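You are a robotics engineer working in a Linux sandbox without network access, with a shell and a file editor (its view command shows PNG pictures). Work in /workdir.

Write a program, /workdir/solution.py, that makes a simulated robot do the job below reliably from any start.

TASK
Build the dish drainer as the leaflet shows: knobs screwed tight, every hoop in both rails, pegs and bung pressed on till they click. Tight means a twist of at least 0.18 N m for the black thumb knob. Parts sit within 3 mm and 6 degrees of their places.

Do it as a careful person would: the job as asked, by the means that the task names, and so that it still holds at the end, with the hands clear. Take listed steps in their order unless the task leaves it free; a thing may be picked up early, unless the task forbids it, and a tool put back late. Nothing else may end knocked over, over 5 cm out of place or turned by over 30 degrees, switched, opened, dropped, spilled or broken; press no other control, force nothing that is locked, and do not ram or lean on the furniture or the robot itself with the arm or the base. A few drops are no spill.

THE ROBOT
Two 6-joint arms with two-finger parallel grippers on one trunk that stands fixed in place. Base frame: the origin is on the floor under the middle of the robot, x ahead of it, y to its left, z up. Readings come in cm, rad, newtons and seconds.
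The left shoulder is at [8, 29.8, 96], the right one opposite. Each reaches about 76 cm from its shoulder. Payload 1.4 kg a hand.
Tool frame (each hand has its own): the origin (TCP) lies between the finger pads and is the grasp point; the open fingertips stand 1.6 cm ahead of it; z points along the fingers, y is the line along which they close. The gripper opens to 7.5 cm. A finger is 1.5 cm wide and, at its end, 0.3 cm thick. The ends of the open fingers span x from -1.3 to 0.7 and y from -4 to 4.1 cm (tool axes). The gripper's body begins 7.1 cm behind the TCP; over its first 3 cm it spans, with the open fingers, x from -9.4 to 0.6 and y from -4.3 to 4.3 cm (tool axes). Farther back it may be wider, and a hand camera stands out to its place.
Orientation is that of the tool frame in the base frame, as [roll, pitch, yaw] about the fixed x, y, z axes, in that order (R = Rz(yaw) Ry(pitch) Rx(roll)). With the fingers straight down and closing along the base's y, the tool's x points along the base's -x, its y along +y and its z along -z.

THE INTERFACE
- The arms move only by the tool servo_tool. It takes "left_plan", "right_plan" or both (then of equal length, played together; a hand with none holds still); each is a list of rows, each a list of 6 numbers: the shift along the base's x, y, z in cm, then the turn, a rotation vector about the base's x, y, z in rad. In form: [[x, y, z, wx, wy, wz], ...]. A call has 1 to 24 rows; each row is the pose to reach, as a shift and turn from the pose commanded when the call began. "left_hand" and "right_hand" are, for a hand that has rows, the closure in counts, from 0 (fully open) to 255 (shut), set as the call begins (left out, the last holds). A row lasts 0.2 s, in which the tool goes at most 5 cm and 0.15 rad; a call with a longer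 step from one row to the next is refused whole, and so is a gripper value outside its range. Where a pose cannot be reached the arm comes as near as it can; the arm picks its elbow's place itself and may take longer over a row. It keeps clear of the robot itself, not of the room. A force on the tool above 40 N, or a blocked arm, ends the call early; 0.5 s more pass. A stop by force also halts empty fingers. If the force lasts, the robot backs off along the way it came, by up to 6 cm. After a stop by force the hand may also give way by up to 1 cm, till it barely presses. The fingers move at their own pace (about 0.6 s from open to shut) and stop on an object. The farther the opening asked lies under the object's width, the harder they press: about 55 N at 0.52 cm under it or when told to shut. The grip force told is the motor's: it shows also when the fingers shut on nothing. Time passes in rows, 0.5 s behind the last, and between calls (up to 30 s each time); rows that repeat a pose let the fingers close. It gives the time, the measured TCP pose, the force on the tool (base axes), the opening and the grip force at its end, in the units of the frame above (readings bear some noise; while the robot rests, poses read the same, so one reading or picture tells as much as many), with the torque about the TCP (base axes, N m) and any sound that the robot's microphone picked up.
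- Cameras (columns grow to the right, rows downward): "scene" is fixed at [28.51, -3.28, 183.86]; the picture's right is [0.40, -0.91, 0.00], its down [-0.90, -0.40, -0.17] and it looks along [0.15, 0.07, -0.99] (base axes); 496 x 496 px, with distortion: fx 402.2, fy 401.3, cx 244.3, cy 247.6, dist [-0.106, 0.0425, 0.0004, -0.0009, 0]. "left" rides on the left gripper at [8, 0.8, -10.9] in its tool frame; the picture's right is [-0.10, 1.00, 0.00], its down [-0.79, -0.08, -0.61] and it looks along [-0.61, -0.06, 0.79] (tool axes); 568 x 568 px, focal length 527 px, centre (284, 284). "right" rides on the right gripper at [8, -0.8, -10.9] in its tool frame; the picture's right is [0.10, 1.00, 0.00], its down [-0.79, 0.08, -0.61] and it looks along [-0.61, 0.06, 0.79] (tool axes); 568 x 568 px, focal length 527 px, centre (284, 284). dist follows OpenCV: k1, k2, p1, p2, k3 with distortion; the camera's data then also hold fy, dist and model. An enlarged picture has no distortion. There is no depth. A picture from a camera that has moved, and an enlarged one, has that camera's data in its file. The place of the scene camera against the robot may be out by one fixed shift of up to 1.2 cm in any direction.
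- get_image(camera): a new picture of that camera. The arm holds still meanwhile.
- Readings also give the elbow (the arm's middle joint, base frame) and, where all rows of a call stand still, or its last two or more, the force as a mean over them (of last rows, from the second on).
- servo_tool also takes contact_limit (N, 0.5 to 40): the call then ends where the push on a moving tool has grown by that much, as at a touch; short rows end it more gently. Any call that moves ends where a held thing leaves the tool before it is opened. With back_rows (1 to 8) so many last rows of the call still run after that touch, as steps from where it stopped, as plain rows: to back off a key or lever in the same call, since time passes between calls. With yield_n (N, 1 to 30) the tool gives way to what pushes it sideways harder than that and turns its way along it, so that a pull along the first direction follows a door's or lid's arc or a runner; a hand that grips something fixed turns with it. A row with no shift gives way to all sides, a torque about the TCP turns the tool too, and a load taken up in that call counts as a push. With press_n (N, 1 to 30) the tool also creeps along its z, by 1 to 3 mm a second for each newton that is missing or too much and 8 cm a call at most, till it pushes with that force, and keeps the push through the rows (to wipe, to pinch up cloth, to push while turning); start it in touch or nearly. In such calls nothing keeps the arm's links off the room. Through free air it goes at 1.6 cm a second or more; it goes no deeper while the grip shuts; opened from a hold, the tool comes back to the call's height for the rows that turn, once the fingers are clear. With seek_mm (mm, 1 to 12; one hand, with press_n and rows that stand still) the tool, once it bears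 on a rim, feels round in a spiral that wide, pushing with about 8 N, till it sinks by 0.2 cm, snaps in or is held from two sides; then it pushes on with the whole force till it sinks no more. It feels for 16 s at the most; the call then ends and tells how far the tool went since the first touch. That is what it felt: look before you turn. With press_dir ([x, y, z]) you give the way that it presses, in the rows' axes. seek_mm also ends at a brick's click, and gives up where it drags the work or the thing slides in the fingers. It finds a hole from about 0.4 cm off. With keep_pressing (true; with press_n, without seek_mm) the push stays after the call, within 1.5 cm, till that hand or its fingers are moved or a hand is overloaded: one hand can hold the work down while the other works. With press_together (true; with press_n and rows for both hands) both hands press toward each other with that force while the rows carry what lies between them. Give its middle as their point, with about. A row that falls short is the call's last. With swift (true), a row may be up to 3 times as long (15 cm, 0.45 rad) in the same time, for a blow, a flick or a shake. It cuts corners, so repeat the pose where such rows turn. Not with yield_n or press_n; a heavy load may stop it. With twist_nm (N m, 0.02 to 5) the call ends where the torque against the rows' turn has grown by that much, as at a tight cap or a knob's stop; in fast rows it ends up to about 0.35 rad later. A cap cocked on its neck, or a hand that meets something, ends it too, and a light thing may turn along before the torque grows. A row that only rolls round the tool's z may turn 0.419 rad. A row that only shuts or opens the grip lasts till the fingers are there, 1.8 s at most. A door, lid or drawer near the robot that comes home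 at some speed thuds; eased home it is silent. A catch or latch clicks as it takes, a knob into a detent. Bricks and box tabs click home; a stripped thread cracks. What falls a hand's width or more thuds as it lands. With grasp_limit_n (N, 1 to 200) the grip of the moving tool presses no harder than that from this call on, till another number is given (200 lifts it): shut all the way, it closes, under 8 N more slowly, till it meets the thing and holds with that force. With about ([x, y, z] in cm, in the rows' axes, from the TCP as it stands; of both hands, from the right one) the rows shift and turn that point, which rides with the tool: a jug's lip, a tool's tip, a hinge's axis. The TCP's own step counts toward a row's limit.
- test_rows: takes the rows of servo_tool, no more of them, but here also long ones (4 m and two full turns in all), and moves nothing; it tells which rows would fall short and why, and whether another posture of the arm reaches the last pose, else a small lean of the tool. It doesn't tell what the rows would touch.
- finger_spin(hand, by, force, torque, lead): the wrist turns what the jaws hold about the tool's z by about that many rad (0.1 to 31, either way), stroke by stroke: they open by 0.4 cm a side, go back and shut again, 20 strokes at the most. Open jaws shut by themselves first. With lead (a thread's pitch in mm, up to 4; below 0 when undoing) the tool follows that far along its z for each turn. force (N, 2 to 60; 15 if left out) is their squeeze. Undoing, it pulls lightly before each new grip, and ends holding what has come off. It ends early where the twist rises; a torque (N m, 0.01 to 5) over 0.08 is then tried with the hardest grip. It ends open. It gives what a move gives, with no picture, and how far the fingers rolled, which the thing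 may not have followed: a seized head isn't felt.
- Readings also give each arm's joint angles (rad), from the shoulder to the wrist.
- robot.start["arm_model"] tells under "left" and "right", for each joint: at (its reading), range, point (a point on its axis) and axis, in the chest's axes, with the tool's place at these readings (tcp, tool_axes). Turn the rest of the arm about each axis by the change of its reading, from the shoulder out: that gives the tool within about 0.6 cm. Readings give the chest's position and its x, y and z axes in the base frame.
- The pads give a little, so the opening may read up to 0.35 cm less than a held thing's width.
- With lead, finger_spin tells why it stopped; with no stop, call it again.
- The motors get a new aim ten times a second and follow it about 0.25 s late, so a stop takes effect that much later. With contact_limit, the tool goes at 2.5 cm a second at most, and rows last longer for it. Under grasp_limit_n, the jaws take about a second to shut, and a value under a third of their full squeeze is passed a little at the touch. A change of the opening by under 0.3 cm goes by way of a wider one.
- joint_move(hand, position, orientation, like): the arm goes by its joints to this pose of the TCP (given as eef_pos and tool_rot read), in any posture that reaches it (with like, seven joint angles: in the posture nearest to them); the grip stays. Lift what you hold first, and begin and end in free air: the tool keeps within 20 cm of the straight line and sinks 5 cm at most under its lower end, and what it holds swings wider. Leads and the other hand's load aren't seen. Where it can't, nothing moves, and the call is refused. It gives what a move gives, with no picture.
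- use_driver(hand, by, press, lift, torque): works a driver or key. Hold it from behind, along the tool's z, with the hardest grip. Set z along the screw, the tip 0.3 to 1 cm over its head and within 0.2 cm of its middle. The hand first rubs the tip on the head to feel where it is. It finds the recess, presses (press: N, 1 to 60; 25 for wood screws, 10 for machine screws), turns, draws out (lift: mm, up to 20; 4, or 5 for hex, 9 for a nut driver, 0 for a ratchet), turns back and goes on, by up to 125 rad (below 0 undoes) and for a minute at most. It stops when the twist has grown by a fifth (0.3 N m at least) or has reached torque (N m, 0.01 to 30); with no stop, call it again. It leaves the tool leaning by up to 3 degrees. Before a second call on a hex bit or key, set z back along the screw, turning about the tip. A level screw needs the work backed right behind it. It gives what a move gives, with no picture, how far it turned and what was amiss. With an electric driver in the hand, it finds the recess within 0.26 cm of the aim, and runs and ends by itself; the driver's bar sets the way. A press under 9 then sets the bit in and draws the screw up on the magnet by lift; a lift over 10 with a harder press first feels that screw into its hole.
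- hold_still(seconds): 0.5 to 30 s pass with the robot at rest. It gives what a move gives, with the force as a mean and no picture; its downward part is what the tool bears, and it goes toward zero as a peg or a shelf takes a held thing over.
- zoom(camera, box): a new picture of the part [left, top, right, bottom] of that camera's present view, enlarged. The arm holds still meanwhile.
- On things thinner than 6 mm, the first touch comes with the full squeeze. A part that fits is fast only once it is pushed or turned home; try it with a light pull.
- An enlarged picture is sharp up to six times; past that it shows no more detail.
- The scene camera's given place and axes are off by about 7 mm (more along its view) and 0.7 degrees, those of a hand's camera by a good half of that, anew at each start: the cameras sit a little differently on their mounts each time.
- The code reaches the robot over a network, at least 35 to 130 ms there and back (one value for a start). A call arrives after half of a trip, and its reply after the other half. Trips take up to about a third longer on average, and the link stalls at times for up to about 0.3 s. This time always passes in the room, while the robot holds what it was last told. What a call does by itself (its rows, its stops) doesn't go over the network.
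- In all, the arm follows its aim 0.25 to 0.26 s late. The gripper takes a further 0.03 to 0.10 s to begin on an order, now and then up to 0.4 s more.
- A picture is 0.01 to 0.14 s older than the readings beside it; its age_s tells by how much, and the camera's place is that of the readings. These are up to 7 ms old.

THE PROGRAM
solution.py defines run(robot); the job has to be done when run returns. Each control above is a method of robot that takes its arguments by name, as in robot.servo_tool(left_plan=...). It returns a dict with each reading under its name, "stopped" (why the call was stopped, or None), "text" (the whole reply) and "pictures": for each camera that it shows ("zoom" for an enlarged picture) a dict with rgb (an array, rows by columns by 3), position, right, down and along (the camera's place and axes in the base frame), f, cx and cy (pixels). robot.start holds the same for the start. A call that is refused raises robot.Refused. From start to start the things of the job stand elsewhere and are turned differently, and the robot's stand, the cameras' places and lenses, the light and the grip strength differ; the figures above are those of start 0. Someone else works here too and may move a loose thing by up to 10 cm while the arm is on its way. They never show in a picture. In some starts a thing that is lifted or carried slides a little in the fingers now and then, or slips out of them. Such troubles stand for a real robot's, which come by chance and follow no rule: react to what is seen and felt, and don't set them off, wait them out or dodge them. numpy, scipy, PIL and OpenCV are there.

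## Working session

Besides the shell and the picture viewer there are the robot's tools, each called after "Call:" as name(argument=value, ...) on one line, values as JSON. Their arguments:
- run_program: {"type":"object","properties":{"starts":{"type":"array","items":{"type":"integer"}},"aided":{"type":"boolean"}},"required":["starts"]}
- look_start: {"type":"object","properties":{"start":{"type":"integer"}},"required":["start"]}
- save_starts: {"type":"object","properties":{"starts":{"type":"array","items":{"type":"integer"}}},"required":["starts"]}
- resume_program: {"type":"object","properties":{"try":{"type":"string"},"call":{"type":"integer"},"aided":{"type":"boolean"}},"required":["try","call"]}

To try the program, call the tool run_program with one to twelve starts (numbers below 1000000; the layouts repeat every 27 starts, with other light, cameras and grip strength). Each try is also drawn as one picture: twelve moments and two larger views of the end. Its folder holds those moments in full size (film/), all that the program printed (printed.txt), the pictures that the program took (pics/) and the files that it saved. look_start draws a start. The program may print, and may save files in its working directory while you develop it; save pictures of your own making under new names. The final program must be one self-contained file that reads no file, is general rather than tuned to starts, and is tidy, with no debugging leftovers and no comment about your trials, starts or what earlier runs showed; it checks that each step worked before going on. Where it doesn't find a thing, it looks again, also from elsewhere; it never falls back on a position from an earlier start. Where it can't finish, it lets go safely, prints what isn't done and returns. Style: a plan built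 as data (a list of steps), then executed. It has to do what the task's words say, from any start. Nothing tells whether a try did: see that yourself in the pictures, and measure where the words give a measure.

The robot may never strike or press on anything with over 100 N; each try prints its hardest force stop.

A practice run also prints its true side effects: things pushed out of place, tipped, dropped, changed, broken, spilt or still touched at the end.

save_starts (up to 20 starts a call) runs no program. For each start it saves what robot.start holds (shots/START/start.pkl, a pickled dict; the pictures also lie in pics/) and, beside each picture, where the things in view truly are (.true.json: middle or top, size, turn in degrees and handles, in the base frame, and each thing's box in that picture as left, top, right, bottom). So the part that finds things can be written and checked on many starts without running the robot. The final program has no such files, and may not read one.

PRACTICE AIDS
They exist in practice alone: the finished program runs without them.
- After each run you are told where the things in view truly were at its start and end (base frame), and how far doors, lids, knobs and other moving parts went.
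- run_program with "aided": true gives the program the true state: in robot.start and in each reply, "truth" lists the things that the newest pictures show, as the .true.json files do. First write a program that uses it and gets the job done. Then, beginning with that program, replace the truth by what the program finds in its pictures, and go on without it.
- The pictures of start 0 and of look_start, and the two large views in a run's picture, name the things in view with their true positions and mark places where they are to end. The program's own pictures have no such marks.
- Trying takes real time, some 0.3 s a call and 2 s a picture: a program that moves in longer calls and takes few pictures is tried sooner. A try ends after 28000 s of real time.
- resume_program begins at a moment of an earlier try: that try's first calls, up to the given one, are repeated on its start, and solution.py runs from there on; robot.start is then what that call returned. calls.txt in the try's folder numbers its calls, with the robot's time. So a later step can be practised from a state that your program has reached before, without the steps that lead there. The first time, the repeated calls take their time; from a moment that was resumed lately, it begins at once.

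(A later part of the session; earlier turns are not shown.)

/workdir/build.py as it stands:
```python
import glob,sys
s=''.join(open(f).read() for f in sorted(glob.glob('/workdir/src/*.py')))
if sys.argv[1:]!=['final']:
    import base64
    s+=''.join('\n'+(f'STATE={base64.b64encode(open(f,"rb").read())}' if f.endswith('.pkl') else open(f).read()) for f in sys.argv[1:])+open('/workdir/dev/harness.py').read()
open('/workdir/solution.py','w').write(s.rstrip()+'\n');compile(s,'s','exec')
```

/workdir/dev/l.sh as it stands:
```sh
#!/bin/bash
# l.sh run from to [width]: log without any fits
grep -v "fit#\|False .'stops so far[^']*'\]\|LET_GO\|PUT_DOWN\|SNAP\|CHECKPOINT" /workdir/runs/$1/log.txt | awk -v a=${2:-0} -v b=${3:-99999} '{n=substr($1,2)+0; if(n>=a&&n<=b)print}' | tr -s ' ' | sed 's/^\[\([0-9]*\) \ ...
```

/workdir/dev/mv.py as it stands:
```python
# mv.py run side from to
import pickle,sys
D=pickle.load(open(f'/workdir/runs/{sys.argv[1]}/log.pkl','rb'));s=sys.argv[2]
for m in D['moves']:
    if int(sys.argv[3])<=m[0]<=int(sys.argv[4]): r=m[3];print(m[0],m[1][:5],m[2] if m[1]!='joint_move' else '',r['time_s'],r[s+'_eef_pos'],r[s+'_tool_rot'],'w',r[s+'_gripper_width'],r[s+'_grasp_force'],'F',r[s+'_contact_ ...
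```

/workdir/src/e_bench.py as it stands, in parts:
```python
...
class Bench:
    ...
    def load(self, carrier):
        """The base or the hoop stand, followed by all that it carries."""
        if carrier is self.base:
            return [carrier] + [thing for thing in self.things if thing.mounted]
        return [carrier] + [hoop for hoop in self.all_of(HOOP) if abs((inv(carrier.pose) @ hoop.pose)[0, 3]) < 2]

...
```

Call:
save_starts(starts=[200,201,202,203,204,205,206,207,208,209,210,211,212,213,214,215,216,217,218,219])

```text
shots/200: start.pkl, pics/000_scene.true.json, pics/000_right.true.json, pics/000_left.true.json
shots/201: start.pkl, pics/000_scene.true.json, pics/000_right.true.json, pics/000_left.true.json
shots/202: start.pkl, pics/000_scene.true.json, pics/000_right.true.json, pics/000_left.true.json
shots/203: start.pkl, pics/000_scene.true.json, pics/000_right.true.json, pics/000_left.true.json
shots/204: start.pkl, pics/000_scene.true.json, pics/000_right.true.json, pics/000_left.true.json
shots/205: start.pkl, pics/000_scene.true.json, pics/000_right.true.json, pics/000_left.true.json
shots/206: start.pkl, pics/000_scene.true.json, pics/000_right.true.json, pics/000_left.true.json
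shots/207: start.pkl, pics/000_scene.true.json, pics/000_right.true.json, pics/000_left.true.json
shots/208: start.pkl, pics/000_scene.true.json, pics/000_right.true.json, pics/000_left.true.json
shots/209: start.pkl, pics/000_scene.true.json, pics/000_right.true.json, pics/000_left.true.json
shots/210: start.pkl, pics/000_scene.true.json, pics/000_right.true.json, pics/000_left.true.json
shots/211: start.pkl, pics/000_scene.true.json, pics/000_right.true.json, pics/000_left.true.json
shots/212: start.pkl, pics/000_scene.true.json, pics/000_right.true.json, pics/000_left.true.json
shots/213: start.pkl, pics/000_scene.true.json, pics/000_right.true.json, pics/000_left.true.json
shots/214: start.pkl, pics/000_scene.true.json, pics/000_right.true.json, pics/000_left.true.json
shots/215: start.pkl, pics/000_scene.true.json, pics/000_right.true.json, pics/000_left.true.json
shots/216: start.pkl, pics/000_scene.true.json, pics/000_right.true.json, pics/000_left.true.json
shots/217: start.pkl, pics/000_scene.true.json, pics/000_right.true.json, pics/000_left.true.json
shots/218: start.pkl, pics/000_scene.true.json, pics/000_right.true.json, pics/000_left.true.json
shots/219: start.pkl, pics/000_scene.true.json, pics/000_right.true.json, pics/000_left.true.json
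```

Call:
save_starts(starts=[220,221,222,223,224,225,226,227,228,229,230,231,232,233,234,235,236,237,238,239])

```text
shots/220: start.pkl, pics/000_scene.true.json, pics/000_right.true.json, pics/000_left.true.json
shots/221: start.pkl, pics/000_scene.true.json, pics/000_right.true.json, pics/000_left.true.json
shots/222: start.pkl, pics/000_scene.true.json, pics/000_right.true.json, pics/000_left.true.json
shots/223: start.pkl, pics/000_scene.true.json, pics/000_right.true.json, pics/000_left.true.json
shots/224: start.pkl, pics/000_scene.true.json, pics/000_right.true.json, pics/000_left.true.json
shots/225: start.pkl, pics/000_scene.true.json, pics/000_right.true.json, pics/000_left.true.json
shots/226: start.pkl, pics/000_scene.true.json, pics/000_right.true.json, pics/000_left.true.json
shots/227: start.pkl, pics/000_scene.true.json, pics/000_right.true.json, pics/000_left.true.json
shots/228: start.pkl, pics/000_scene.true.json, pics/000_right.true.json, pics/000_left.true.json
shots/229: start.pkl, pics/000_scene.true.json, pics/000_right.true.json, pics/000_left.true.json
shots/230: start.pkl, pics/000_scene.true.json, pics/000_right.true.json, pics/000_left.true.json
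shots/231: start.pkl, pics/000_scene.true.json, pics/000_right.true.json, pics/000_left.true.json
shots/232: start.pkl, pics/000_scene.true.json, pics/000_right.true.json, pics/000_left.true.json
shots/233: start.pkl, pics/000_scene.true.json, pics/000_right.true.json, pics/000_left.true.json
shots/234: start.pkl, pics/000_scene.true.json, pics/000_right.true.json, pics/000_left.true.json
shots/235: start.pkl, pics/000_scene.true.json, pics/000_right.true.json, pics/000_left.true.json
shots/236: start.pkl, pics/000_scene.true.json, pics/000_right.true.json, pics/000_left.true.json
shots/237: start.pkl, pics/000_scene.true.json, pics/000_right.true.json, pics/000_left.true.json
shots/238: start.pkl, pics/000_scene.true.json, pics/000_right.true.json, pics/000_left.true.json
shots/239: start.pkl, pics/000_scene.true.json, pics/000_right.true.json, pics/000_left.true.json
```

Call:
save_starts(starts=[240,241,242,243,244,245,246,247,248,249,250,251,252,253,254,255,256,257,258,259])

```text
shots/240: start.pkl, pics/000_scene.true.json, pics/000_right.true.json, pics/000_left.true.json
shots/241: start.pkl, pics/000_scene.true.json, pics/000_right.true.json, pics/000_left.true.json
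shots/242: start.pkl, pics/000_scene.true.json, pics/000_right.true.json, pics/000_left.true.json
shots/243: start.pkl, pics/000_scene.true.json, pics/000_right.true.json, pics/000_left.true.json
shots/244: start.pkl, pics/000_scene.true.json, pics/000_right.true.json, pics/000_left.true.json
shots/245: start.pkl, pics/000_scene.true.json, pics/000_right.true.json, pics/000_left.true.json
shots/246: start.pkl, pics/000_scene.true.json, pics/000_right.true.json, pics/000_left.true.json
shots/247: start.pkl, pics/000_scene.true.json, pics/000_right.true.json, pics/000_left.true.json
shots/248: start.pkl, pics/000_scene.true.json, pics/000_right.true.json, pics/000_left.true.json
shots/249: start.pkl, pics/000_scene.true.json, pics/000_right.true.json, pics/000_left.true.json
shots/250: start.pkl, pics/000_scene.true.json, pics/000_right.true.json, pics/000_left.true.json
shots/251: start.pkl, pics/000_scene.true.json, pics/000_right.true.json, pics/000_left.true.json
shots/252: start.pkl, pics/000_scene.true.json, pics/000_right.true.json, pics/000_left.true.json
shots/253: start.pkl, pics/000_scene.true.json, pics/000_right.true.json, pics/000_left.true.json
shots/254: start.pkl, pics/000_scene.true.json, pics/000_right.true.json, pics/000_left.true.json
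shots/255: start.pkl, pics/000_scene.true.json, pics/000_right.true.json, pics/000_left.true.json
shots/256: start.pkl, pics/000_scene.true.json, pics/000_right.true.json, pics/000_left.true.json
shots/257: start.pkl, pics/000_scene.true.json, pics/000_right.true.json, pics/000_left.true.json
shots/258: start.pkl, pics/000_scene.true.json, pics/000_right.true.json, pics/000_left.true.json
shots/259: start.pkl, pics/000_scene.true.json, pics/000_right.true.json, pics/000_left.true.json
```

```bash
cd /workdir && python - <<'E'
import pickle,numpy as np,cv2
ims=[]
for s in range(200,260):
    d=pickle.load(open(f'shots/{s}/start.pkl','rb'));p=d['pictures']['scene']
    im=cv2.resize(p['rgb'],(190,190),interpolation=cv2.INTER_AREA).copy()
    t=f"{s} z{p['position'][2]:.0f}"
    cv2.putText(im,t,(3,14),0,.5,(0,0,0),3);cv2.putText(im,t,(3,14),0,.5,(255,255,0),1);ims.append(im)
cv2.imwrite('tmp/a.png',np.vstack([np.hstack(ims[i:i+10]) for i in range(0,60,10)])[...,::-1])
E
```

```text
(no output)
```

View /workdir/tmp/a.png

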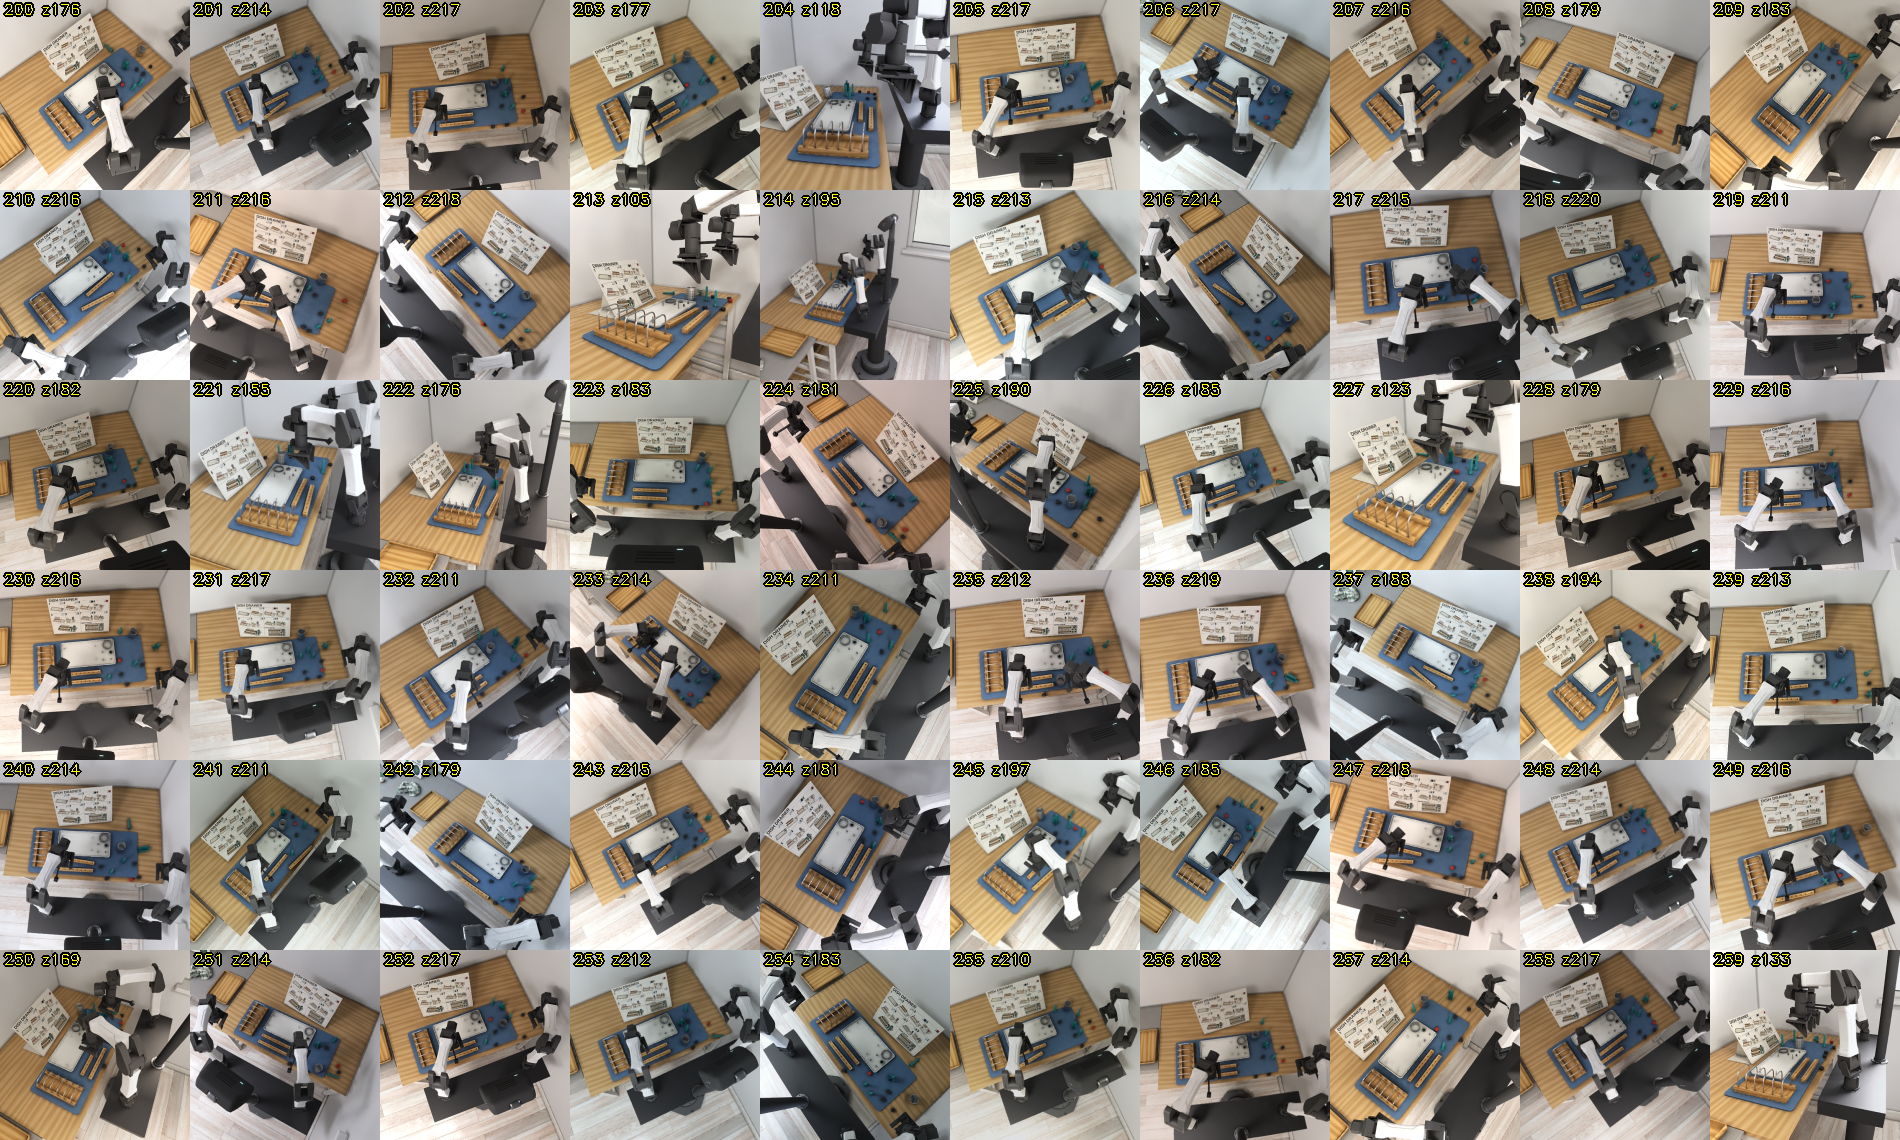

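```bash
cd /workdir && echo 'PLAN[3:]=[]' > exp/x21.py && python build.py exp/x21.py
```

```text
(no output)
```

Call:
run_program(starts=[204,213,214,221,222,227,250,259,233,225,246,224], aided=true)

```text
start 204: the program ran to its end; ended at 525 s after 197 calls; force stops 0; side effects: none; picture: runs/041_start204/film.png
truly, at the start (base frame, cm): drainer base middle [52.0, 11.0, 76.5], turned -90.0 degrees; beech rail middle [31.5, 16.0, 75.7], turned -90.0 degrees; beech rail middle [37.7, 7.6, 75.7], turned 93.0 degrees; wire hoop middle [34.8, 42.0, 80.2], turned -90.0 degrees; wire hoop middle [39.4, 42.0, 80.2], turned -90.0 degrees; wire hoop middle [44.0, 42.0, 80.2], turned -90.0 degrees; wire hoop middle [48.6, 42.0, 80.2], turned -90.0 degrees; wire hoop middle [53.2, 42.0, 80.2], turned -90.0 degrees; wire hoop middle [57.8, 42.0, 80.2], turned -90.0 degrees; cutlery cup middle [65.7, -17.5, 78.4], turned 96.0 degrees; cutlery divider middle [52.7, -35.1, 78.9], turned -139.0 degrees; black thumb knob middle [28.4, -25.1, 75.6], turned 161.0 degrees; black thumb knob middle [40.9, -29.8, 75.6], turned -20.0 degrees; black thumb knob middle [34.0, -14.5, 75.6], turned 173.0 degrees; black thumb knob middle [28.2, -15.3, 75.6], turned 138.0 degrees; glass peg middle [51.2, -20.7, 79.4], turned -98.0 degrees
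truly, at the end (base frame, cm): drainer base middle [52.0, 11.0, 76.5], turned -90.0 degrees; beech rail middle [31.5, 16.0, 75.7], turned -90.0 degrees; beech rail middle [37.7, 7.6, 75.7], turned 93.0 degrees; wire hoop middle [34.8, 42.0, 80.2], turned -90.0 degrees; wire hoop middle [39.4, 42.0, 80.2], turned -90.0 degrees; wire hoop middle [44.0, 42.0, 80.2], turned -90.0 degrees; wire hoop middle [48.6, 42.0, 80.2], turned -90.0 degrees; wire hoop middle [53.2, 42.0, 80.2], turned -90.0 degrees; wire hoop middle [57.8, 42.0, 80.2], turned -90.0 degrees; cutlery cup middle [65.7, -17.5, 78.4], turned 96.0 degrees; cutlery divider middle [52.7, -35.1, 78.9], turned -139.0 degrees; black thumb knob middle [28.4, -25.1, 75.6], turned 161.0 degrees; black thumb knob middle [40.9, -29.8, 75.6], turned -20.0 degrees; black thumb knob middle [34.0, -14.5, 75.6], turned 173.0 degrees; black thumb knob middle [28.2, -15.3, 75.6], turned 138.0 degrees; glass peg middle [51.2, -20.7, 79.4], turned -98.0 degrees
The dish drainer is built.
calls 197 pics 75 sim 525.0 real 771 cpu 155

start 213: the program ran to its end; ended at 534 s after 210 calls; force stops 0; side effects: none; picture: runs/041_start213/film.png
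truly, at the start (base frame, cm): drainer base middle [57.0, 11.0, 76.5], turned -90.0 degrees; beech rail middle [36.5, 16.0, 75.7], turned -90.0 degrees; beech rail middle [43.3, 15.2, 75.7], turned 84.0 degrees; wire hoop middle [39.8, 42.0, 80.2], turned -90.0 degrees; wire hoop middle [44.4, 42.0, 80.2], turned -90.0 degrees; wire hoop middle [49.0, 42.0, 80.2], turned -90.0 degrees; wire hoop middle [53.6, 42.0, 80.2], turned -90.0 degrees; wire hoop middle [58.2, 42.0, 80.2], turned -90.0 degrees; wire hoop middle [62.8, 42.0, 80.2], turned -90.0 degrees; cutlery cup middle [54.5, -16.8, 78.7], turned -140.0 degrees; cutlery divider middle [55.1, -35.1, 75.9], turned 14.0 degrees; black thumb knob middle [43.2, -27.2, 75.6], turned -75.0 degrees; black thumb knob middle [39.8, -2.2, 75.6], turned 124.0 degrees; black thumb knob middle [31.2, -6.9, 74.9], turned 174.0 degrees; black thumb knob middle [33.2, -30.7, 75.0], turned -139.0 degrees; glass peg middle [44.9, -19.0, 79.4], turned -120.0 degrees
truly, at the end (base frame, cm): drainer base middle [57.0, 11.0, 76.5], turned -90.0 degrees; beech rail middle [36.5, 16.0, 75.7], turned -90.0 degrees; beech rail middle [43.3, 15.2, 75.7], turned 84.0 degrees; wire hoop middle [39.8, 42.0, 80.2], turned -90.0 degrees; wire hoop middle [44.4, 42.0, 80.2], turned -90.0 degrees; wire hoop middle [49.0, 42.0, 80.2], turned -90.0 degrees; wire hoop middle [53.6, 42.0, 80.2], turned -90.0 degrees; wire hoop middle [58.2, 42.0, 80.2], turned -90.0 degrees; wire hoop middle [62.8, 42.0, 80.2], turned -90.0 degrees; cutlery cup middle [54.5, -16.8, 78.7], turned -140.0 degrees; cutlery divider middle [55.1, -35.1, 75.9], turned 14.0 degrees; black thumb knob middle [43.2, -27.2, 75.6], turned -75.0 degrees; black thumb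 knob middle [39.8, -2.2, 75.6], turned 124.0 degrees; black thumb knob middle [31.2, -6.9, 74.9], turned 174.0 degrees; black thumb knob middle [33.2, -30.7, 75.0], turned -139.0 degrees; glass peg middle [44.9, -19.0, 79.4], turned -120.0 degrees
The dish drainer is built.
calls 210 pics 79 sim 533.7 real 758 cpu 147

start 214: the program ran to its end; ended at 637 s after 243 calls; force stops 0; side effects: none; picture: runs/041_start214/film.png
truly, at the start (base frame, cm): drainer base middle [46.5, -7.9, 76.5], turned -89.0 degrees; beech rail middle [22.3, -21.5, 75.6], turned 84.0 degrees; beech rail middle [31.9, -3.1, 75.7], turned -89.0 degrees; wire hoop middle [28.9, 22.9, 80.2], turned -89.0 degrees; wire hoop middle [33.5, 22.9, 80.2], turned -89.0 degrees; wire hoop middle [38.1, 23.0, 80.2], turned -89.0 degrees; wire hoop middle [42.7, 23.1, 80.2], turned -89.0 degrees; wire hoop middle [47.3, 23.1, 80.2], turned -89.0 degrees; wire hoop middle [51.9, 23.2, 80.2], turned -89.0 degrees; cutlery cup middle [49.7, -33.1, 78.7], turned 179.0 degrees; cutlery divider middle [57.2, -43.3, 79.6], turned 111.0 degrees; black thumb knob middle [25.9, -48.2, 75.6], turned 13.0 degrees; black thumb knob middle [36.2, -34.1, 75.6], turned -26.0 degrees; black thumb knob middle [43.7, -58.6, 74.9], turned 69.0 degrees; glass peg middle [64.2, -36.9, 78.7], turned 157.0 degrees; glass peg middle [36.3, -44.4, 79.4], turned 149.0 degrees
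truly, at the end (base frame, cm): drainer base middle [46.5, -7.9, 76.5], turned -89.0 degrees; beech rail middle [22.3, -21.5, 75.6], turned 84.0 degrees; beech rail middle [31.9, -3.1, 75.7], turned -89.0 degrees; wire hoop middle [28.9, 22.9, 80.2], turned -89.0 degrees; wire hoop middle [33.5, 22.9, 80.2], turned -89.0 degrees; wire hoop middle [38.1, 23.0, 80.2], turned -89.0 degrees; wire hoop middle [42.7, 23.1, 80.2], turned -89.0 degrees; wire hoop middle [47.3, 23.1, 80.2], turned -89.0 degrees; wire hoop middle [51.9, 23.2, 80.2], turned -89.0 degrees; cutlery cup middle [49.7, -33.1, 78.7], turned 179.0 degrees; cutlery divider middle [57.2, -43.3, 79.6], turned 111.0 degrees; black thumb knob middle [48.9, -45.5, 75.6], turned 24.0 degrees; black thumb knob middle [25.9, -48.2, 75.6], turned 13.0 degrees; black thumb knob middle [36.2, -34.1, 75.6], turned -26.0 degrees; glass peg middle [64.2, -36.9, 78.7], turned 157.0 degrees; glass peg middle [36.3, -44.4, 79.4], turned 149.0 degrees
The dish drainer is built.
calls 243 pics 88 sim 636.4 real 760 cpu 133

start 221: the program ran to its end; ended at 385 s after 157 calls; force stops 0; side effects: none; picture: runs/041_start221/film.png
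truly, at the start (base frame, cm): drainer base middle [52.0, 1.0, 76.5], turned -90.0 degrees; beech rail middle [31.1, 10.8, 75.7], turned 95.0 degrees; beech rail middle [37.5, 6.0, 75.7], turned -90.0 degrees; wire hoop middle [34.8, 32.0, 80.2], turned -90.0 degrees; wire hoop middle [39.4, 32.0, 80.2], turned -90.0 degrees; wire hoop middle [44.0, 32.0, 80.2], turned -90.0 degrees; wire hoop middle [48.6, 32.0, 80.2], turned -90.0 degrees; wire hoop middle [53.2, 32.0, 80.2], turned -90.0 degrees; wire hoop middle [57.8, 32.0, 80.2], turned -90.0 degrees; cutlery cup middle [58.8, -24.3, 78.7], turned 151.0 degrees; cutlery divider middle [56.7, -38.6, 79.6], turned -3.0 degrees; black thumb knob middle [33.8, -10.4, 75.6], turned -73.0 degrees; black thumb knob middle [54.6, -32.5, 75.6], turned -16.0 degrees; black thumb knob middle [72.3, -26.8, 74.9], turned 46.0 degrees; black thumb knob middle [25.9, -31.1, 74.9], turned 100.0 degrees; glass peg middle [29.4, -20.3, 79.4], turned 140.0 degrees
truly, at the end (base frame, cm): drainer base middle [52.0, 1.0, 76.5], turned -90.0 degrees; beech rail middle [31.1, 10.8, 75.7], turned 95.0 degrees; beech rail middle [37.5, 6.0, 75.7], turned -90.0 degrees; wire hoop middle [34.8, 32.0, 80.2], turned -90.0 degrees; wire hoop middle [39.4, 32.0, 80.2], turned -90.0 degrees; wire hoop middle [44.0, 32.0, 80.2], turned -90.0 degrees; wire hoop middle [48.6, 32.0, 80.2], turned -90.0 degrees; wire hoop middle [53.2, 32.0, 80.2], turned -90.0 degrees; wire hoop middle [57.8, 32.0, 80.2], turned -90.0 degrees; cutlery cup middle [58.8, -24.3, 78.7], turned 151.0 degrees; cutlery divider middle [56.7, -38.6, 79.6], turned -3.0 degrees; black thumb knob middle [33.8, -10.4, 75.6], turned -73.0 degrees; black thumb knob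 middle [54.6, -32.5, 75.6], turned -16.0 degrees; black thumb knob middle [72.3, -26.8, 74.9], turned 46.0 degrees; black thumb knob middle [25.9, -31.1, 74.9], turned 100.0 degrees; glass peg middle [29.4, -20.3, 79.4], turned 140.0 degrees
The dish drainer is built.
calls 157 pics 50 sim 384.9 real 568 cpu 89

start 222: the program ran to its end; ended at 564 s after 231 calls; force stops 0; side effects: none; picture: runs/041_start222/film.png
truly, at the start (base frame, cm): drainer base middle [52.0, -4.0, 76.5], turned -90.0 degrees; beech rail middle [27.3, 7.8, 75.6], turned 84.0 degrees; beech rail middle [37.5, 1.0, 75.7], turned -90.0 degrees; wire hoop middle [34.8, 27.0, 80.2], turned -90.0 degrees; wire hoop middle [39.4, 27.0, 80.2], turned -90.0 degrees; wire hoop middle [44.0, 27.0, 80.2], turned -90.0 degrees; wire hoop middle [48.6, 27.0, 80.2], turned -90.0 degrees; wire hoop middle [53.2, 27.0, 80.2], turned -90.0 degrees; wire hoop middle [57.8, 27.0, 80.2], turned -90.0 degrees; cutlery cup middle [55.4, -53.2, 78.0], turned 51.0 degrees; cutlery divider middle [29.9, -13.8, 79.6], turned -61.0 degrees; black thumb knob middle [61.0, -38.4, 75.6], turned -158.0 degrees; black thumb knob middle [33.9, -36.4, 75.6], turned -44.0 degrees; black thumb knob middle [25.9, -22.5, 74.9], turned 33.0 degrees; glass peg middle [55.6, -38.9, 79.4], turned -8.0 degrees; glass peg middle [54.4, -28.6, 79.4], turned -61.0 degrees
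truly, at the end (base frame, cm): drainer base middle [52.0, -4.0, 76.5], turned -90.0 degrees; beech rail middle [27.3, 7.8, 75.6], turned 84.0 degrees; beech rail middle [37.5, 1.0, 75.7], turned -90.0 degrees; wire hoop middle [34.8, 27.0, 80.2], turned -90.0 degrees; wire hoop middle [39.4, 27.0, 80.2], turned -90.0 degrees; wire hoop middle [44.0, 27.0, 80.2], turned -90.0 degrees; wire hoop middle [48.6, 27.0, 80.2], turned -90.0 degrees; wire hoop middle [53.2, 27.0, 80.2], turned -90.0 degrees; wire hoop middle [57.8, 27.0, 80.2], turned -90.0 degrees; cutlery cup middle [55.4, -53.2, 78.0], turned 51.0 degrees; cutlery divider middle [29.9, -13.8, 79.6], turned -61.0 degrees; black thumb knob middle [39.4, -40.1, 75.6], turned -90.0 degrees; black thumb knob middle [61.0, -38.4, 75.6], turned -158.0 degrees; black thumb knob middle [33.9, -36.4, 75.6], turned -44.0 degrees; black thumb knob middle [25.9, -22.5, 74.9], turned 33.0 degrees; glass peg middle [55.6, -38.9, 79.4], turned -8.0 degrees
The dish drainer is built.
calls 231 pics 86 sim 563.5 real 738 cpu 123

start 227: the program ran to its end; ended at 520 s after 200 calls; force stops 0; side effects: none; picture: runs/041_start227/film.png
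truly, at the start (base frame, cm): drainer base middle [52.0, 6.0, 76.5], turned -90.0 degrees; beech rail middle [31.5, 11.0, 75.7], turned -90.0 degrees; beech rail middle [37.5, 11.0, 75.7], turned -90.0 degrees; wire hoop middle [34.8, 37.0, 80.2], turned -90.0 degrees; wire hoop middle [39.4, 37.0, 80.2], turned -90.0 degrees; wire hoop middle [44.0, 37.0, 80.2], turned -90.0 degrees; wire hoop middle [48.6, 37.0, 80.2], turned -90.0 degrees; wire hoop middle [53.2, 37.0, 80.2], turned -90.0 degrees; wire hoop middle [57.8, 37.0, 80.2], turned -90.0 degrees; cutlery cup middle [50.1, -41.8, 78.0], turned 39.0 degrees; cutlery divider middle [48.7, -23.1, 79.6], turned -104.0 degrees; black thumb knob middle [41.4, -28.8, 75.6], turned -76.0 degrees; black thumb knob middle [35.4, -30.2, 75.6], turned 100.0 degrees; black thumb knob middle [36.3, -39.8, 74.9], turned -61.0 degrees; black thumb knob middle [26.9, 1.2, 75.2], turned -83.0 degrees; glass peg middle [32.7, -15.5, 79.4], turned -120.0 degrees
truly, at the end (base frame, cm): drainer base middle [52.0, 6.0, 76.5], turned -90.0 degrees; beech rail middle [31.5, 11.0, 75.7], turned -90.0 degrees; beech rail middle [37.5, 11.0, 75.7], turned -90.0 degrees; wire hoop middle [34.8, 37.0, 80.2], turned -90.0 degrees; wire hoop middle [39.4, 37.0, 80.2], turned -90.0 degrees; wire hoop middle [44.0, 37.0, 80.2], turned -90.0 degrees; wire hoop middle [48.6, 37.0, 80.2], turned -90.0 degrees; wire hoop middle [53.2, 37.0, 80.2], turned -90.0 degrees; wire hoop middle [57.8, 37.0, 80.2], turned -90.0 degrees; cutlery cup middle [50.1, -41.8, 78.0], turned 39.0 degrees; cutlery divider middle [48.7, -23.1, 79.6], turned -104.0 degrees; black thumb knob middle [41.4, -28.8, 75.6], turned -76.0 degrees; black thumb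 knob middle [35.4, -30.2, 75.6], turned 100.0 degrees; black thumb knob middle [36.3, -39.8, 74.9], turned -61.0 degrees; black thumb knob middle [26.9, 1.2, 75.2], turned -83.0 degrees; glass peg middle [32.7, -15.5, 79.4], turned -120.0 degrees
The dish drainer is built.
calls 200 pics 71 sim 519.5 real 734 cpu 131

start 250: the program ran to its end; ended at 454 s after 189 calls; force stops 0; side effects: none; picture: runs/041_start250/film.png
truly, at the start (base frame, cm): drainer base middle [54.4, 5.0, 76.5], turned -89.0 degrees; beech rail middle [31.5, 11.0, 75.7], turned -90.0 degrees; beech rail middle [37.5, 11.0, 75.7], turned -90.0 degrees; wire hoop middle [34.8, 37.0, 80.2], turned -90.0 degrees; wire hoop middle [39.4, 37.0, 80.2], turned -90.0 degrees; wire hoop middle [44.0, 37.0, 80.2], turned -90.0 degrees; wire hoop middle [48.6, 37.0, 80.2], turned -90.0 degrees; wire hoop middle [53.2, 37.0, 80.2], turned -90.0 degrees; wire hoop middle [57.8, 37.0, 80.2], turned -90.0 degrees; cutlery cup middle [65.4, -28.3, 78.5], turned -180.0 degrees; cutlery divider middle [44.4, -32.5, 79.6], turned 126.0 degrees; black thumb knob middle [26.5, 10.9, 74.9], turned -53.0 degrees; black thumb knob middle [31.0, -39.8, 74.9], turned -158.0 degrees; black thumb knob middle [39.0, -21.5, 75.6], turned -16.0 degrees; black thumb knob middle [26.0, -22.8, 74.9], turned -48.0 degrees; glass peg middle [37.3, -40.2, 78.7], turned -64.0 degrees
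truly, at the end (base frame, cm): drainer base middle [54.4, 5.0, 76.5], turned -89.0 degrees; beech rail middle [31.5, 11.0, 75.7], turned -90.0 degrees; beech rail middle [37.5, 11.0, 75.7], turned -90.0 degrees; wire hoop middle [34.8, 37.0, 80.2], turned -90.0 degrees; wire hoop middle [39.4, 37.0, 80.2], turned -90.0 degrees; wire hoop middle [44.0, 37.0, 80.2], turned -90.0 degrees; wire hoop middle [48.6, 37.0, 80.2], turned -90.0 degrees; wire hoop middle [53.2, 37.0, 80.2], turned -90.0 degrees; wire hoop middle [57.8, 37.0, 80.2], turned -90.0 degrees; cutlery cup middle [65.4, -28.3, 78.5], turned -180.0 degrees; cutlery divider middle [44.4, -32.5, 79.6], turned 126.0 degrees; black thumb knob middle [31.0, -39.8, 74.9], turned -158.0 degrees; black thumb knob middle [39.0, -21.5, 75.6], turned -16.0 degrees; black thumb knob middle [26.0, -22.8, 74.9], turned -48.0 degrees; glass peg middle [37.3, -40.2, 78.7], turned -64.0 degrees; glass peg middle [55.6, -34.7, 79.4], turned -4.0 degrees
The dish drainer is built.
calls 189 pics 69 sim 453.4 real 617 cpu 93

start 259: the program ran to its end; ended at 477 s after 187 calls; force stops 0; side effects: none; picture: runs/041_start259/film.png
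truly, at the start (base frame, cm): drainer base middle [52.1, -1.0, 76.5], turned -90.0 degrees; beech rail middle [31.6, 3.9, 75.7], turned -90.0 degrees; beech rail middle [37.6, 3.9, 75.7], turned -90.0 degrees; wire hoop middle [34.9, 29.9, 80.2], turned -90.0 degrees; wire hoop middle [39.5, 29.9, 80.2], turned -90.0 degrees; wire hoop middle [44.1, 30.0, 80.2], turned -90.0 degrees; wire hoop middle [48.7, 30.0, 80.2], turned -90.0 degrees; wire hoop middle [53.3, 30.0, 80.2], turned -90.0 degrees; wire hoop middle [57.9, 30.0, 80.2], turned -90.0 degrees; cutlery cup middle [49.6, -26.4, 78.7], turned -14.0 degrees; cutlery divider middle [43.7, -47.2, 75.9], turned 28.0 degrees; black thumb knob middle [26.5, -1.4, 74.9], turned 144.0 degrees; black thumb knob middle [26.4, -34.9, 75.3], turned 93.0 degrees; black thumb knob middle [29.5, -23.5, 75.6], turned -162.0 degrees; black thumb knob middle [28.8, -17.2, 75.6], turned -171.0 degrees; glass peg middle [33.9, -35.5, 79.4], turned -90.0 degrees
truly, at the end (base frame, cm): drainer base middle [52.1, -1.0, 76.5], turned -90.0 degrees; beech rail middle [31.6, 3.9, 75.7], turned -90.0 degrees; beech rail middle [37.6, 3.9, 75.7], turned -90.0 degrees; wire hoop middle [34.9, 29.9, 80.2], turned -90.0 degrees; wire hoop middle [39.5, 29.9, 80.2], turned -90.0 degrees; wire hoop middle [44.1, 30.0, 80.2], turned -90.0 degrees; wire hoop middle [48.7, 30.0, 80.2], turned -90.0 degrees; wire hoop middle [53.3, 30.0, 80.2], turned -90.0 degrees; wire hoop middle [57.9, 30.0, 80.2], turned -90.0 degrees; cutlery cup middle [49.6, -26.4, 78.7], turned -14.0 degrees; cutlery divider middle [43.7, -47.2, 75.9], turned 28.0 degrees; black thumb knob middle [26.5, -1.4, 74.9], turned 144.0 degrees; black thumb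 knob middle [26.4, -34.9, 75.3], turned 93.0 degrees; black thumb knob middle [29.5, -23.5, 75.6], turned -162.0 degrees; black thumb knob middle [28.8, -17.2, 75.6], turned -171.0 degrees; glass peg middle [33.9, -35.5, 79.4], turned -90.0 degrees
The dish drainer is built.
calls 187 pics 71 sim 477.2 real 703 cpu 123

start 233: the program ran to its end; ended at 350 s after 147 calls; force stops 0; side effects: none; picture: runs/041_start233/film.png
truly, at the start (base frame, cm): drainer base middle [52.3, -4.2, 76.5], turned -90.0 degrees; beech rail middle [31.8, 0.8, 75.7], turned -90.0 degrees; beech rail middle [37.8, 0.8, 75.7], turned -90.0 degrees; wire hoop middle [35.2, 26.8, 80.2], turned -90.0 degrees; wire hoop middle [39.8, 26.8, 80.2], turned -90.0 degrees; wire hoop middle [44.4, 26.8, 80.2], turned -90.0 degrees; wire hoop middle [49.0, 26.8, 80.2], turned -90.0 degrees; wire hoop middle [53.6, 26.8, 80.2], turned -90.0 degrees; wire hoop middle [58.2, 26.7, 80.2], turned -90.0 degrees; cutlery cup middle [56.0, -31.8, 78.7], turned -120.0 degrees; cutlery divider middle [59.0, -42.2, 79.6], turned 50.0 degrees; black thumb knob middle [41.9, -27.1, 75.6], turned 25.0 degrees; black thumb knob middle [28.6, -40.2, 75.6], turned -24.0 degrees; black thumb knob middle [30.1, -27.2, 75.6], turned -68.0 degrees; black thumb knob middle [45.1, -46.2, 75.3], turned 173.0 degrees; glass peg middle [36.6, -45.0, 79.4], turned 38.0 degrees
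truly, at the end (base frame, cm): drainer base middle [52.3, -4.2, 76.5], turned -90.0 degrees; beech rail middle [31.8, 0.8, 75.7], turned -90.0 degrees; beech rail middle [37.8, 0.8, 75.7], turned -90.0 degrees; wire hoop middle [35.2, 26.8, 80.2], turned -90.0 degrees; wire hoop middle [39.8, 26.8, 80.2], turned -90.0 degrees; wire hoop middle [44.4, 26.8, 80.2], turned -90.0 degrees; wire hoop middle [49.0, 26.8, 80.2], turned -90.0 degrees; wire hoop middle [53.6, 26.8, 80.2], turned -90.0 degrees; wire hoop middle [58.2, 26.7, 80.2], turned -90.0 degrees; cutlery cup middle [56.0, -31.8, 78.7], turned -120.0 degrees; cutlery divider middle [59.0, -42.2, 79.6], turned 50.0 degrees; black thumb knob middle [41.9, -27.1, 75.6], turned 25.0 degrees; black thumb knob middle [28.6, -40.2, 75.6], turned -24.0 degrees; black thumb knob middle [30.1, -27.2, 75.6], turned -68.0 degrees; black thumb knob middle [45.1, -46.2, 75.3], turned 173.0 degrees; glass peg middle [36.6, -45.0, 79.4], turned 38.0 degrees
The dish drainer is built.
calls 147 pics 53 sim 349.4 real 534 cpu 87

start 225: the program ran to its end; ended at 435 s after 153 calls; force stops 0; side effects: none; picture: runs/041_start225/film.png
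truly, at the start (base frame, cm): drainer base middle [51.9, 4.3, 76.5], turned -90.0 degrees; beech rail middle [31.4, 9.3, 75.7], turned -90.0 degrees; beech rail middle [37.4, 9.3, 75.7], turned -90.0 degrees; wire hoop middle [34.8, 35.3, 80.2], turned -90.0 degrees; wire hoop middle [39.4, 35.3, 80.2], turned -90.0 degrees; wire hoop middle [44.0, 35.3, 80.2], turned -90.0 degrees; wire hoop middle [48.6, 35.3, 80.2], turned -90.0 degrees; wire hoop middle [53.2, 35.3, 80.2], turned -90.0 degrees; wire hoop middle [57.8, 35.3, 80.2], turned -90.0 degrees; cutlery cup middle [42.2, -28.4, 78.7], turned -179.0 degrees; cutlery divider middle [56.3, -33.9, 79.6], turned -48.0 degrees; black thumb knob middle [27.1, -41.4, 74.9], turned 160.0 degrees; black thumb knob middle [44.6, -48.1, 74.9], turned -126.0 degrees; black thumb knob middle [28.8, -17.3, 75.6], turned -133.0 degrees; black thumb knob middle [38.9, -20.8, 75.6], turned 5.0 degrees; glass peg middle [33.9, -11.0, 79.4], turned 144.0 degrees
truly, at the end (base frame, cm): drainer base middle [51.9, 4.3, 76.5], turned -90.0 degrees; beech rail middle [31.4, 9.3, 75.7], turned -90.0 degrees; beech rail middle [37.4, 9.3, 75.7], turned -90.0 degrees; wire hoop middle [34.8, 35.3, 80.2], turned -90.0 degrees; wire hoop middle [39.4, 35.3, 80.2], turned -90.0 degrees; wire hoop middle [44.0, 35.3, 80.2], turned -90.0 degrees; wire hoop middle [48.6, 35.3, 80.2], turned -90.0 degrees; wire hoop middle [53.2, 35.3, 80.2], turned -90.0 degrees; wire hoop middle [57.8, 35.3, 80.2], turned -90.0 degrees; cutlery cup middle [42.2, -28.4, 78.7], turned -179.0 degrees; cutlery divider middle [56.3, -33.9, 79.6], turned -48.0 degrees; black thumb knob middle [27.1, -41.4, 74.9], turned 160.0 degrees; black thumb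 knob middle [44.6, -48.1, 74.9], turned -126.0 degrees; black thumb knob middle [28.8, -17.3, 75.6], turned -133.0 degrees; black thumb knob middle [38.9, -20.8, 75.6], turned 5.0 degrees; glass peg middle [33.9, -11.0, 79.4], turned 144.0 degrees
find the parts: the right arm was stopped: out of reach
find the parts: the right arm has no clear way
find the parts: the right arm has no clear way
find the parts: the right arm has no clear way
find the parts: the right arm has no clear way
find the parts: the right arm was stopped: out of reach
find the parts: the right arm was stopped: out of reach
find the parts: the right arm has no clear way
take the hands away: the right arm has no clear way
take the hands away: the right arm has no clear way
take the hands away: the right arm has no clear way
take the hands away: the right arm has no clear way
take the hands away: the right arm has no clear way
take the hands away: the right arm has no clear way
take the hands away: the right arm has no clear way
take the hands away: the right arm has no clear way
Not done: find the parts
calls 153 pics 47 sim 434.9 real 726 cpu 147

start 246: the program ran to its end; ended at 365 s after 143 calls; force stops 0; side effects: none; picture: runs/041_start246/film.png
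truly, at the start (base frame, cm): drainer base middle [57.0, 11.0, 76.5], turned -90.0 degrees; beech rail middle [31.0, 17.0, 75.0], turned -91.0 degrees; beech rail middle [42.5, 16.0, 75.7], turned -90.0 degrees; wire hoop middle [39.8, 42.0, 80.2], turned -90.0 degrees; wire hoop middle [44.4, 42.0, 80.2], turned -90.0 degrees; wire hoop middle [49.0, 42.0, 80.2], turned -90.0 degrees; wire hoop middle [53.6, 42.0, 80.2], turned -90.0 degrees; wire hoop middle [58.2, 42.0, 80.2], turned -90.0 degrees; wire hoop middle [62.8, 42.0, 80.2], turned -90.0 degrees; cutlery cup middle [42.1, -2.9, 78.7], turned -2.0 degrees; cutlery divider middle [38.4, -15.3, 79.6], turned 20.0 degrees; black thumb knob middle [60.4, -27.0, 75.6], turned -96.0 degrees; black thumb knob middle [38.7, -36.4, 74.9], turned -125.0 degrees; black thumb knob middle [70.0, -16.8, 75.2], turned 129.0 degrees; black thumb knob middle [30.9, -8.4, 75.3], turned -89.0 degrees; glass peg middle [46.5, -36.4, 75.1], turned 0.0 degrees
truly, at the end (base frame, cm): drainer base middle [57.0, 11.0, 76.5], turned -90.0 degrees; beech rail middle [31.0, 17.0, 75.0], turned -91.0 degrees; beech rail middle [42.5, 16.0, 75.7], turned -90.0 degrees; wire hoop middle [39.8, 42.0, 80.2], turned -90.0 degrees; wire hoop middle [44.4, 42.0, 80.2], turned -90.0 degrees; wire hoop middle [49.0, 42.0, 80.2], turned -90.0 degrees; wire hoop middle [53.6, 42.0, 80.2], turned -90.0 degrees; wire hoop middle [58.2, 42.0, 80.2], turned -90.0 degrees; wire hoop middle [62.8, 42.0, 80.2], turned -90.0 degrees; cutlery cup middle [42.1, -2.9, 78.7], turned -2.0 degrees; cutlery divider middle [38.4, -15.3, 79.6], turned 20.0 degrees; black thumb knob middle [60.4, -27.0, 75.6], turned -96.0 degrees; black thumb knob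 middle [38.7, -36.4, 74.9], turned -125.0 degrees; black thumb knob middle [70.0, -16.8, 75.2], turned 129.0 degrees; black thumb knob middle [30.9, -8.4, 75.3], turned -89.0 degrees; glass peg middle [46.5, -36.4, 75.1], turned 0.0 degrees
The dish drainer is built.
calls 143 pics 53 sim 364.9 real 596 cpu 99

start 224: the program ran to its end; ended at 484 s after 204 calls; force stops 0; side effects: none; picture: runs/041_start224/film.png
truly, at the start (base frame, cm): drainer base middle [57.1, 3.0, 76.5], turned -89.0 degrees; beech rail middle [36.5, 7.7, 75.7], turned -89.0 degrees; beech rail middle [42.5, 7.8, 75.7], turned -89.0 degrees; wire hoop middle [39.5, 33.8, 80.2], turned -89.0 degrees; wire hoop middle [44.1, 33.8, 80.2], turned -89.0 degrees; wire hoop middle [48.7, 33.9, 80.2], turned -89.0 degrees; wire hoop middle [53.3, 34.0, 80.2], turned -89.0 degrees; wire hoop middle [57.9, 34.0, 80.2], turned -89.0 degrees; wire hoop middle [62.5, 34.1, 80.2], turned -89.0 degrees; cutlery cup middle [37.6, -31.0, 78.7], turned -15.0 degrees; cutlery divider middle [54.8, -22.9, 79.6], turned -73.0 degrees; black thumb knob middle [32.3, -24.2, 75.2], turned 105.0 degrees; black thumb knob middle [43.4, -47.0, 74.9], turned 90.0 degrees; black thumb knob middle [31.3, -9.8, 74.9], turned -12.0 degrees; black thumb knob middle [56.6, -30.5, 75.6], turned 30.0 degrees; glass peg middle [36.0, -14.2, 79.4], turned 13.0 degrees
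truly, at the end (base frame, cm): drainer base middle [57.1, 3.0, 76.5], turned -89.0 degrees; beech rail middle [36.5, 7.7, 75.7], turned -89.0 degrees; beech rail middle [42.5, 7.8, 75.7], turned -89.0 degrees; wire hoop middle [39.5, 33.8, 80.2], turned -89.0 degrees; wire hoop middle [44.1, 33.8, 80.2], turned -89.0 degrees; wire hoop middle [48.7, 33.9, 80.2], turned -89.0 degrees; wire hoop middle [53.3, 34.0, 80.2], turned -89.0 degrees; wire hoop middle [57.9, 34.0, 80.2], turned -89.0 degrees; wire hoop middle [62.5, 34.1, 80.2], turned -89.0 degrees; cutlery cup middle [37.6, -31.0, 78.7], turned -15.0 degrees; cutlery divider middle [54.8, -22.9, 79.6], turned -73.0 degrees; black thumb knob middle [32.3, -24.2, 75.2], turned 105.0 degrees; black thumb knob middle [43.4, -47.0, 74.9], turned 90.0 degrees; black thumb knob middle [31.3, -9.8, 74.9], turned -12.0 degrees; black thumb knob middle [56.6, -30.5, 75.6], turned 30.0 degrees; glass peg middle [36.0, -14.2, 79.4], turned 13.0 degrees
The dish drainer is built.
calls 204 pics 74 sim 484.3 real 667 cpu 109
```

```bash
cd /workdir; sh dev/l.sh 041_start225 90 200 330 | head -50; python dev/mv.py 041_start225 right 130 153 | cut -c1-200
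```

```text
94 p26 ===== find the parts
94 p26 SURVEY
95 p26 REPLY servo_tool False ['right hand out of reach, approached as far as the arm can: row 22 (row 22: joint 4 at its end (1 is at the shoulder); short by 1.1 cm and 0.017 rad)']
95 p26 TROUBLE in survey the right arm was stopped: out of reach
95 p26 RECOVER
95 p26 SURVEY
95 p26 TROUBLE in survey the right arm has no clear way
95 p26 RECOVER
95 p26 SURVEY
95 p26 TROUBLE in survey the right arm has no clear way
95 p26 RECOVER
95 p26 SURVEY
95 p26 TROUBLE in survey the right arm has no clear way
95 p26 RECOVER
95 p26 SURVEY
95 p26 TROUBLE in survey the right arm has no clear way
95 p26 RECOVER
95 p26 SURVEY
95 p26 JM 30.80000000000001 [-0.13 0.06 -0.06]
97 p26 REPLY servo_tool False ['right hand out of reach, approached as far as the arm can: row 2 (row 2: joint 4 at its end (1 is at the shoulder); short by 3.1 cm and 0.105 rad)']
97 p26 TROUBLE in survey the right arm was stopped: out of reach
97 p26 RECOVER
97 p26 SURVEY
97 p26 JM 2.8000000000000114 [0.29 -0.2 -0.02]
140 p42 EXAMINE knob@[45.05 -48.3 74.36] T3
141 p42 JM 2.5 [-0.02 -0.01 -0.01]
145 p43 AUDIT sure peg@[46.14 -36.83 75.14] T1
145 p43 EXAMINE divider@[56.69 -34.08 74.97] T0
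147 p44 AUDIT sure peg@[63.6 -28.65 74.94] T1
147 p44 EXAMINE cup@[42.31 -28.48 75.1] T1
149 p45 EXAMINE bung@[50.45 -21.59 74.94] T1
151 p46 EXAMINE rail@[37.66 8.98 75.] T2
153 p46 REPLY servo_tool False ['right hand out of reach, approached as far as the arm can: row 4 (row 4: joint 4 at its end (1 is at the shoulder); short by 0.9 cm and 0.087 rad)']
153 p46 TROUBLE in examine the right arm was stopped: out of reach
153 p46 RECOVER
153 p46 CHECK_PLACE BASE@[52.25 4.14 75.11] T0
153 p46 TROUBLE in check_place the right arm has no clear way
153 p46 ===== take the hands away
153 p46 RECOVER
153 p46 CHECK_PLACE BASE@[52.25 4.14 75.11] T0
153 p46 TROUBLE in check_place the right arm has no clear way
153 p46 RECOVER
153 p46 CHECK_PLACE BASE@[52.25 4.14 75.11] T0
153 p46 TROUBLE in check_place the right arm has no clear way
153 p46 RECOVER
153 p46 CHECK_PLACE BASE@[52.25 4.14 75.11] T0
153 p46 TROUBLE in check_place the right arm has no clear way
153 p46 RECOVER
153 p46 CHECK_PLACE BASE@[52.25 4.14 75.11] T0
153 p46 TROUBLE in check_place the right arm has no clear way
130 joint  363.8 [2.83, -48.39, 103.84] [3.12, 0.43, 1.342] w 7.48 0.0 F [-0.4, 0.5, -1.0]  
131 servo {} 369.2 [24.73, -35.46, 132.26] [2.444, 1.14, 2.054] w 7.48 0.2 F [0.8, 1.1, -1.3]  
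132 servo {} 373.5 [48.28, -33.76, 95.18] [2.677, 0.07, 2.504] w 7.48 0.1 F [-2.0, 1.7, 0.5]  
134 servo {} 381.7 [22.23, -26.76, 108.96] [2.578, 0.337, 2.492] w 7.48 0.0 F [-0.7, -2.9, 2.8]  
135 servo {} 386.9 [2.91, -48.36, 103.8] [3.122, 0.428, 1.332] w 7.48 0.1 F [1.0, -0.1, 3.3]  
136 joint  387.6 [2.89, -48.41, 103.78] [3.122, 0.429, 1.342] w 7.48 0.1 F [2.4, 0.2, 1.9]  
137 servo {} 392.2 [2.89, -48.41, 103.76] [3.122, 0.429, 1.342] w 7.48 0.1 F [1.6, -0.2, 1.2]  
139 servo {} 396.9 [2.9, -48.41, 103.75] [3.122, 0.429, 1.342] w 7.48 0.0 F [0.9, 0.1, 1.0]  
141 servo {} 401.8 [2.93, -48.42, 103.74] [3.122, 0.429, 1.342] w 7.48 0.0 F [2.1, 0.8, 0.3]  
142 joint  404.3 [2.91, -48.43, 103.73] [3.124, 0.429, 1.344] w 7.48 0.1 F [0.1, -0.1, -1.0]  
143 servo {} 409.7 [24.57, -36.0, 106.98] [-3.121, 0.421, 2.609] w 7.48 0.1 F [-3.1, -1.1, -3.9]  
144 servo {} 413.2 [34.95, -42.1, 90.8] [-3.105, 0.304, 2.492] w 7.48 0.0 F [0.9, 0.9, 1.8]  
146 servo {} 417.1 [42.48, -37.11, 93.62] [-3.136, 0.489, -3.058] w 7.48 0.1 F [-5.9, 0.5, -0.6]  
148 servo {} 419.7 [31.85, -33.79, 92.38] [2.979, 0.332, -3.089] w 7.48 0.0 F [5.8, -0.7, 1.1]  
150 servo {} 426.5 [50.65, -24.46, 89.8] [-3.059, -0.094, -1.722] w 7.48 0.1 F [-10.0, -2.4, -1.2]  
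152 servo {} 433.6 [16.61, -31.15, 140.32] [-1.66, 0.387, -1.34] w 7.48 0.0 F [0.4, 1.1, 1.1]  
153 servo {} 434.9 [10.43, -33.07, 139.97] [-1.541, 0.419, -1.365] w 7.48 0.2 F [-0.3, -0.5, -2.9]  
```

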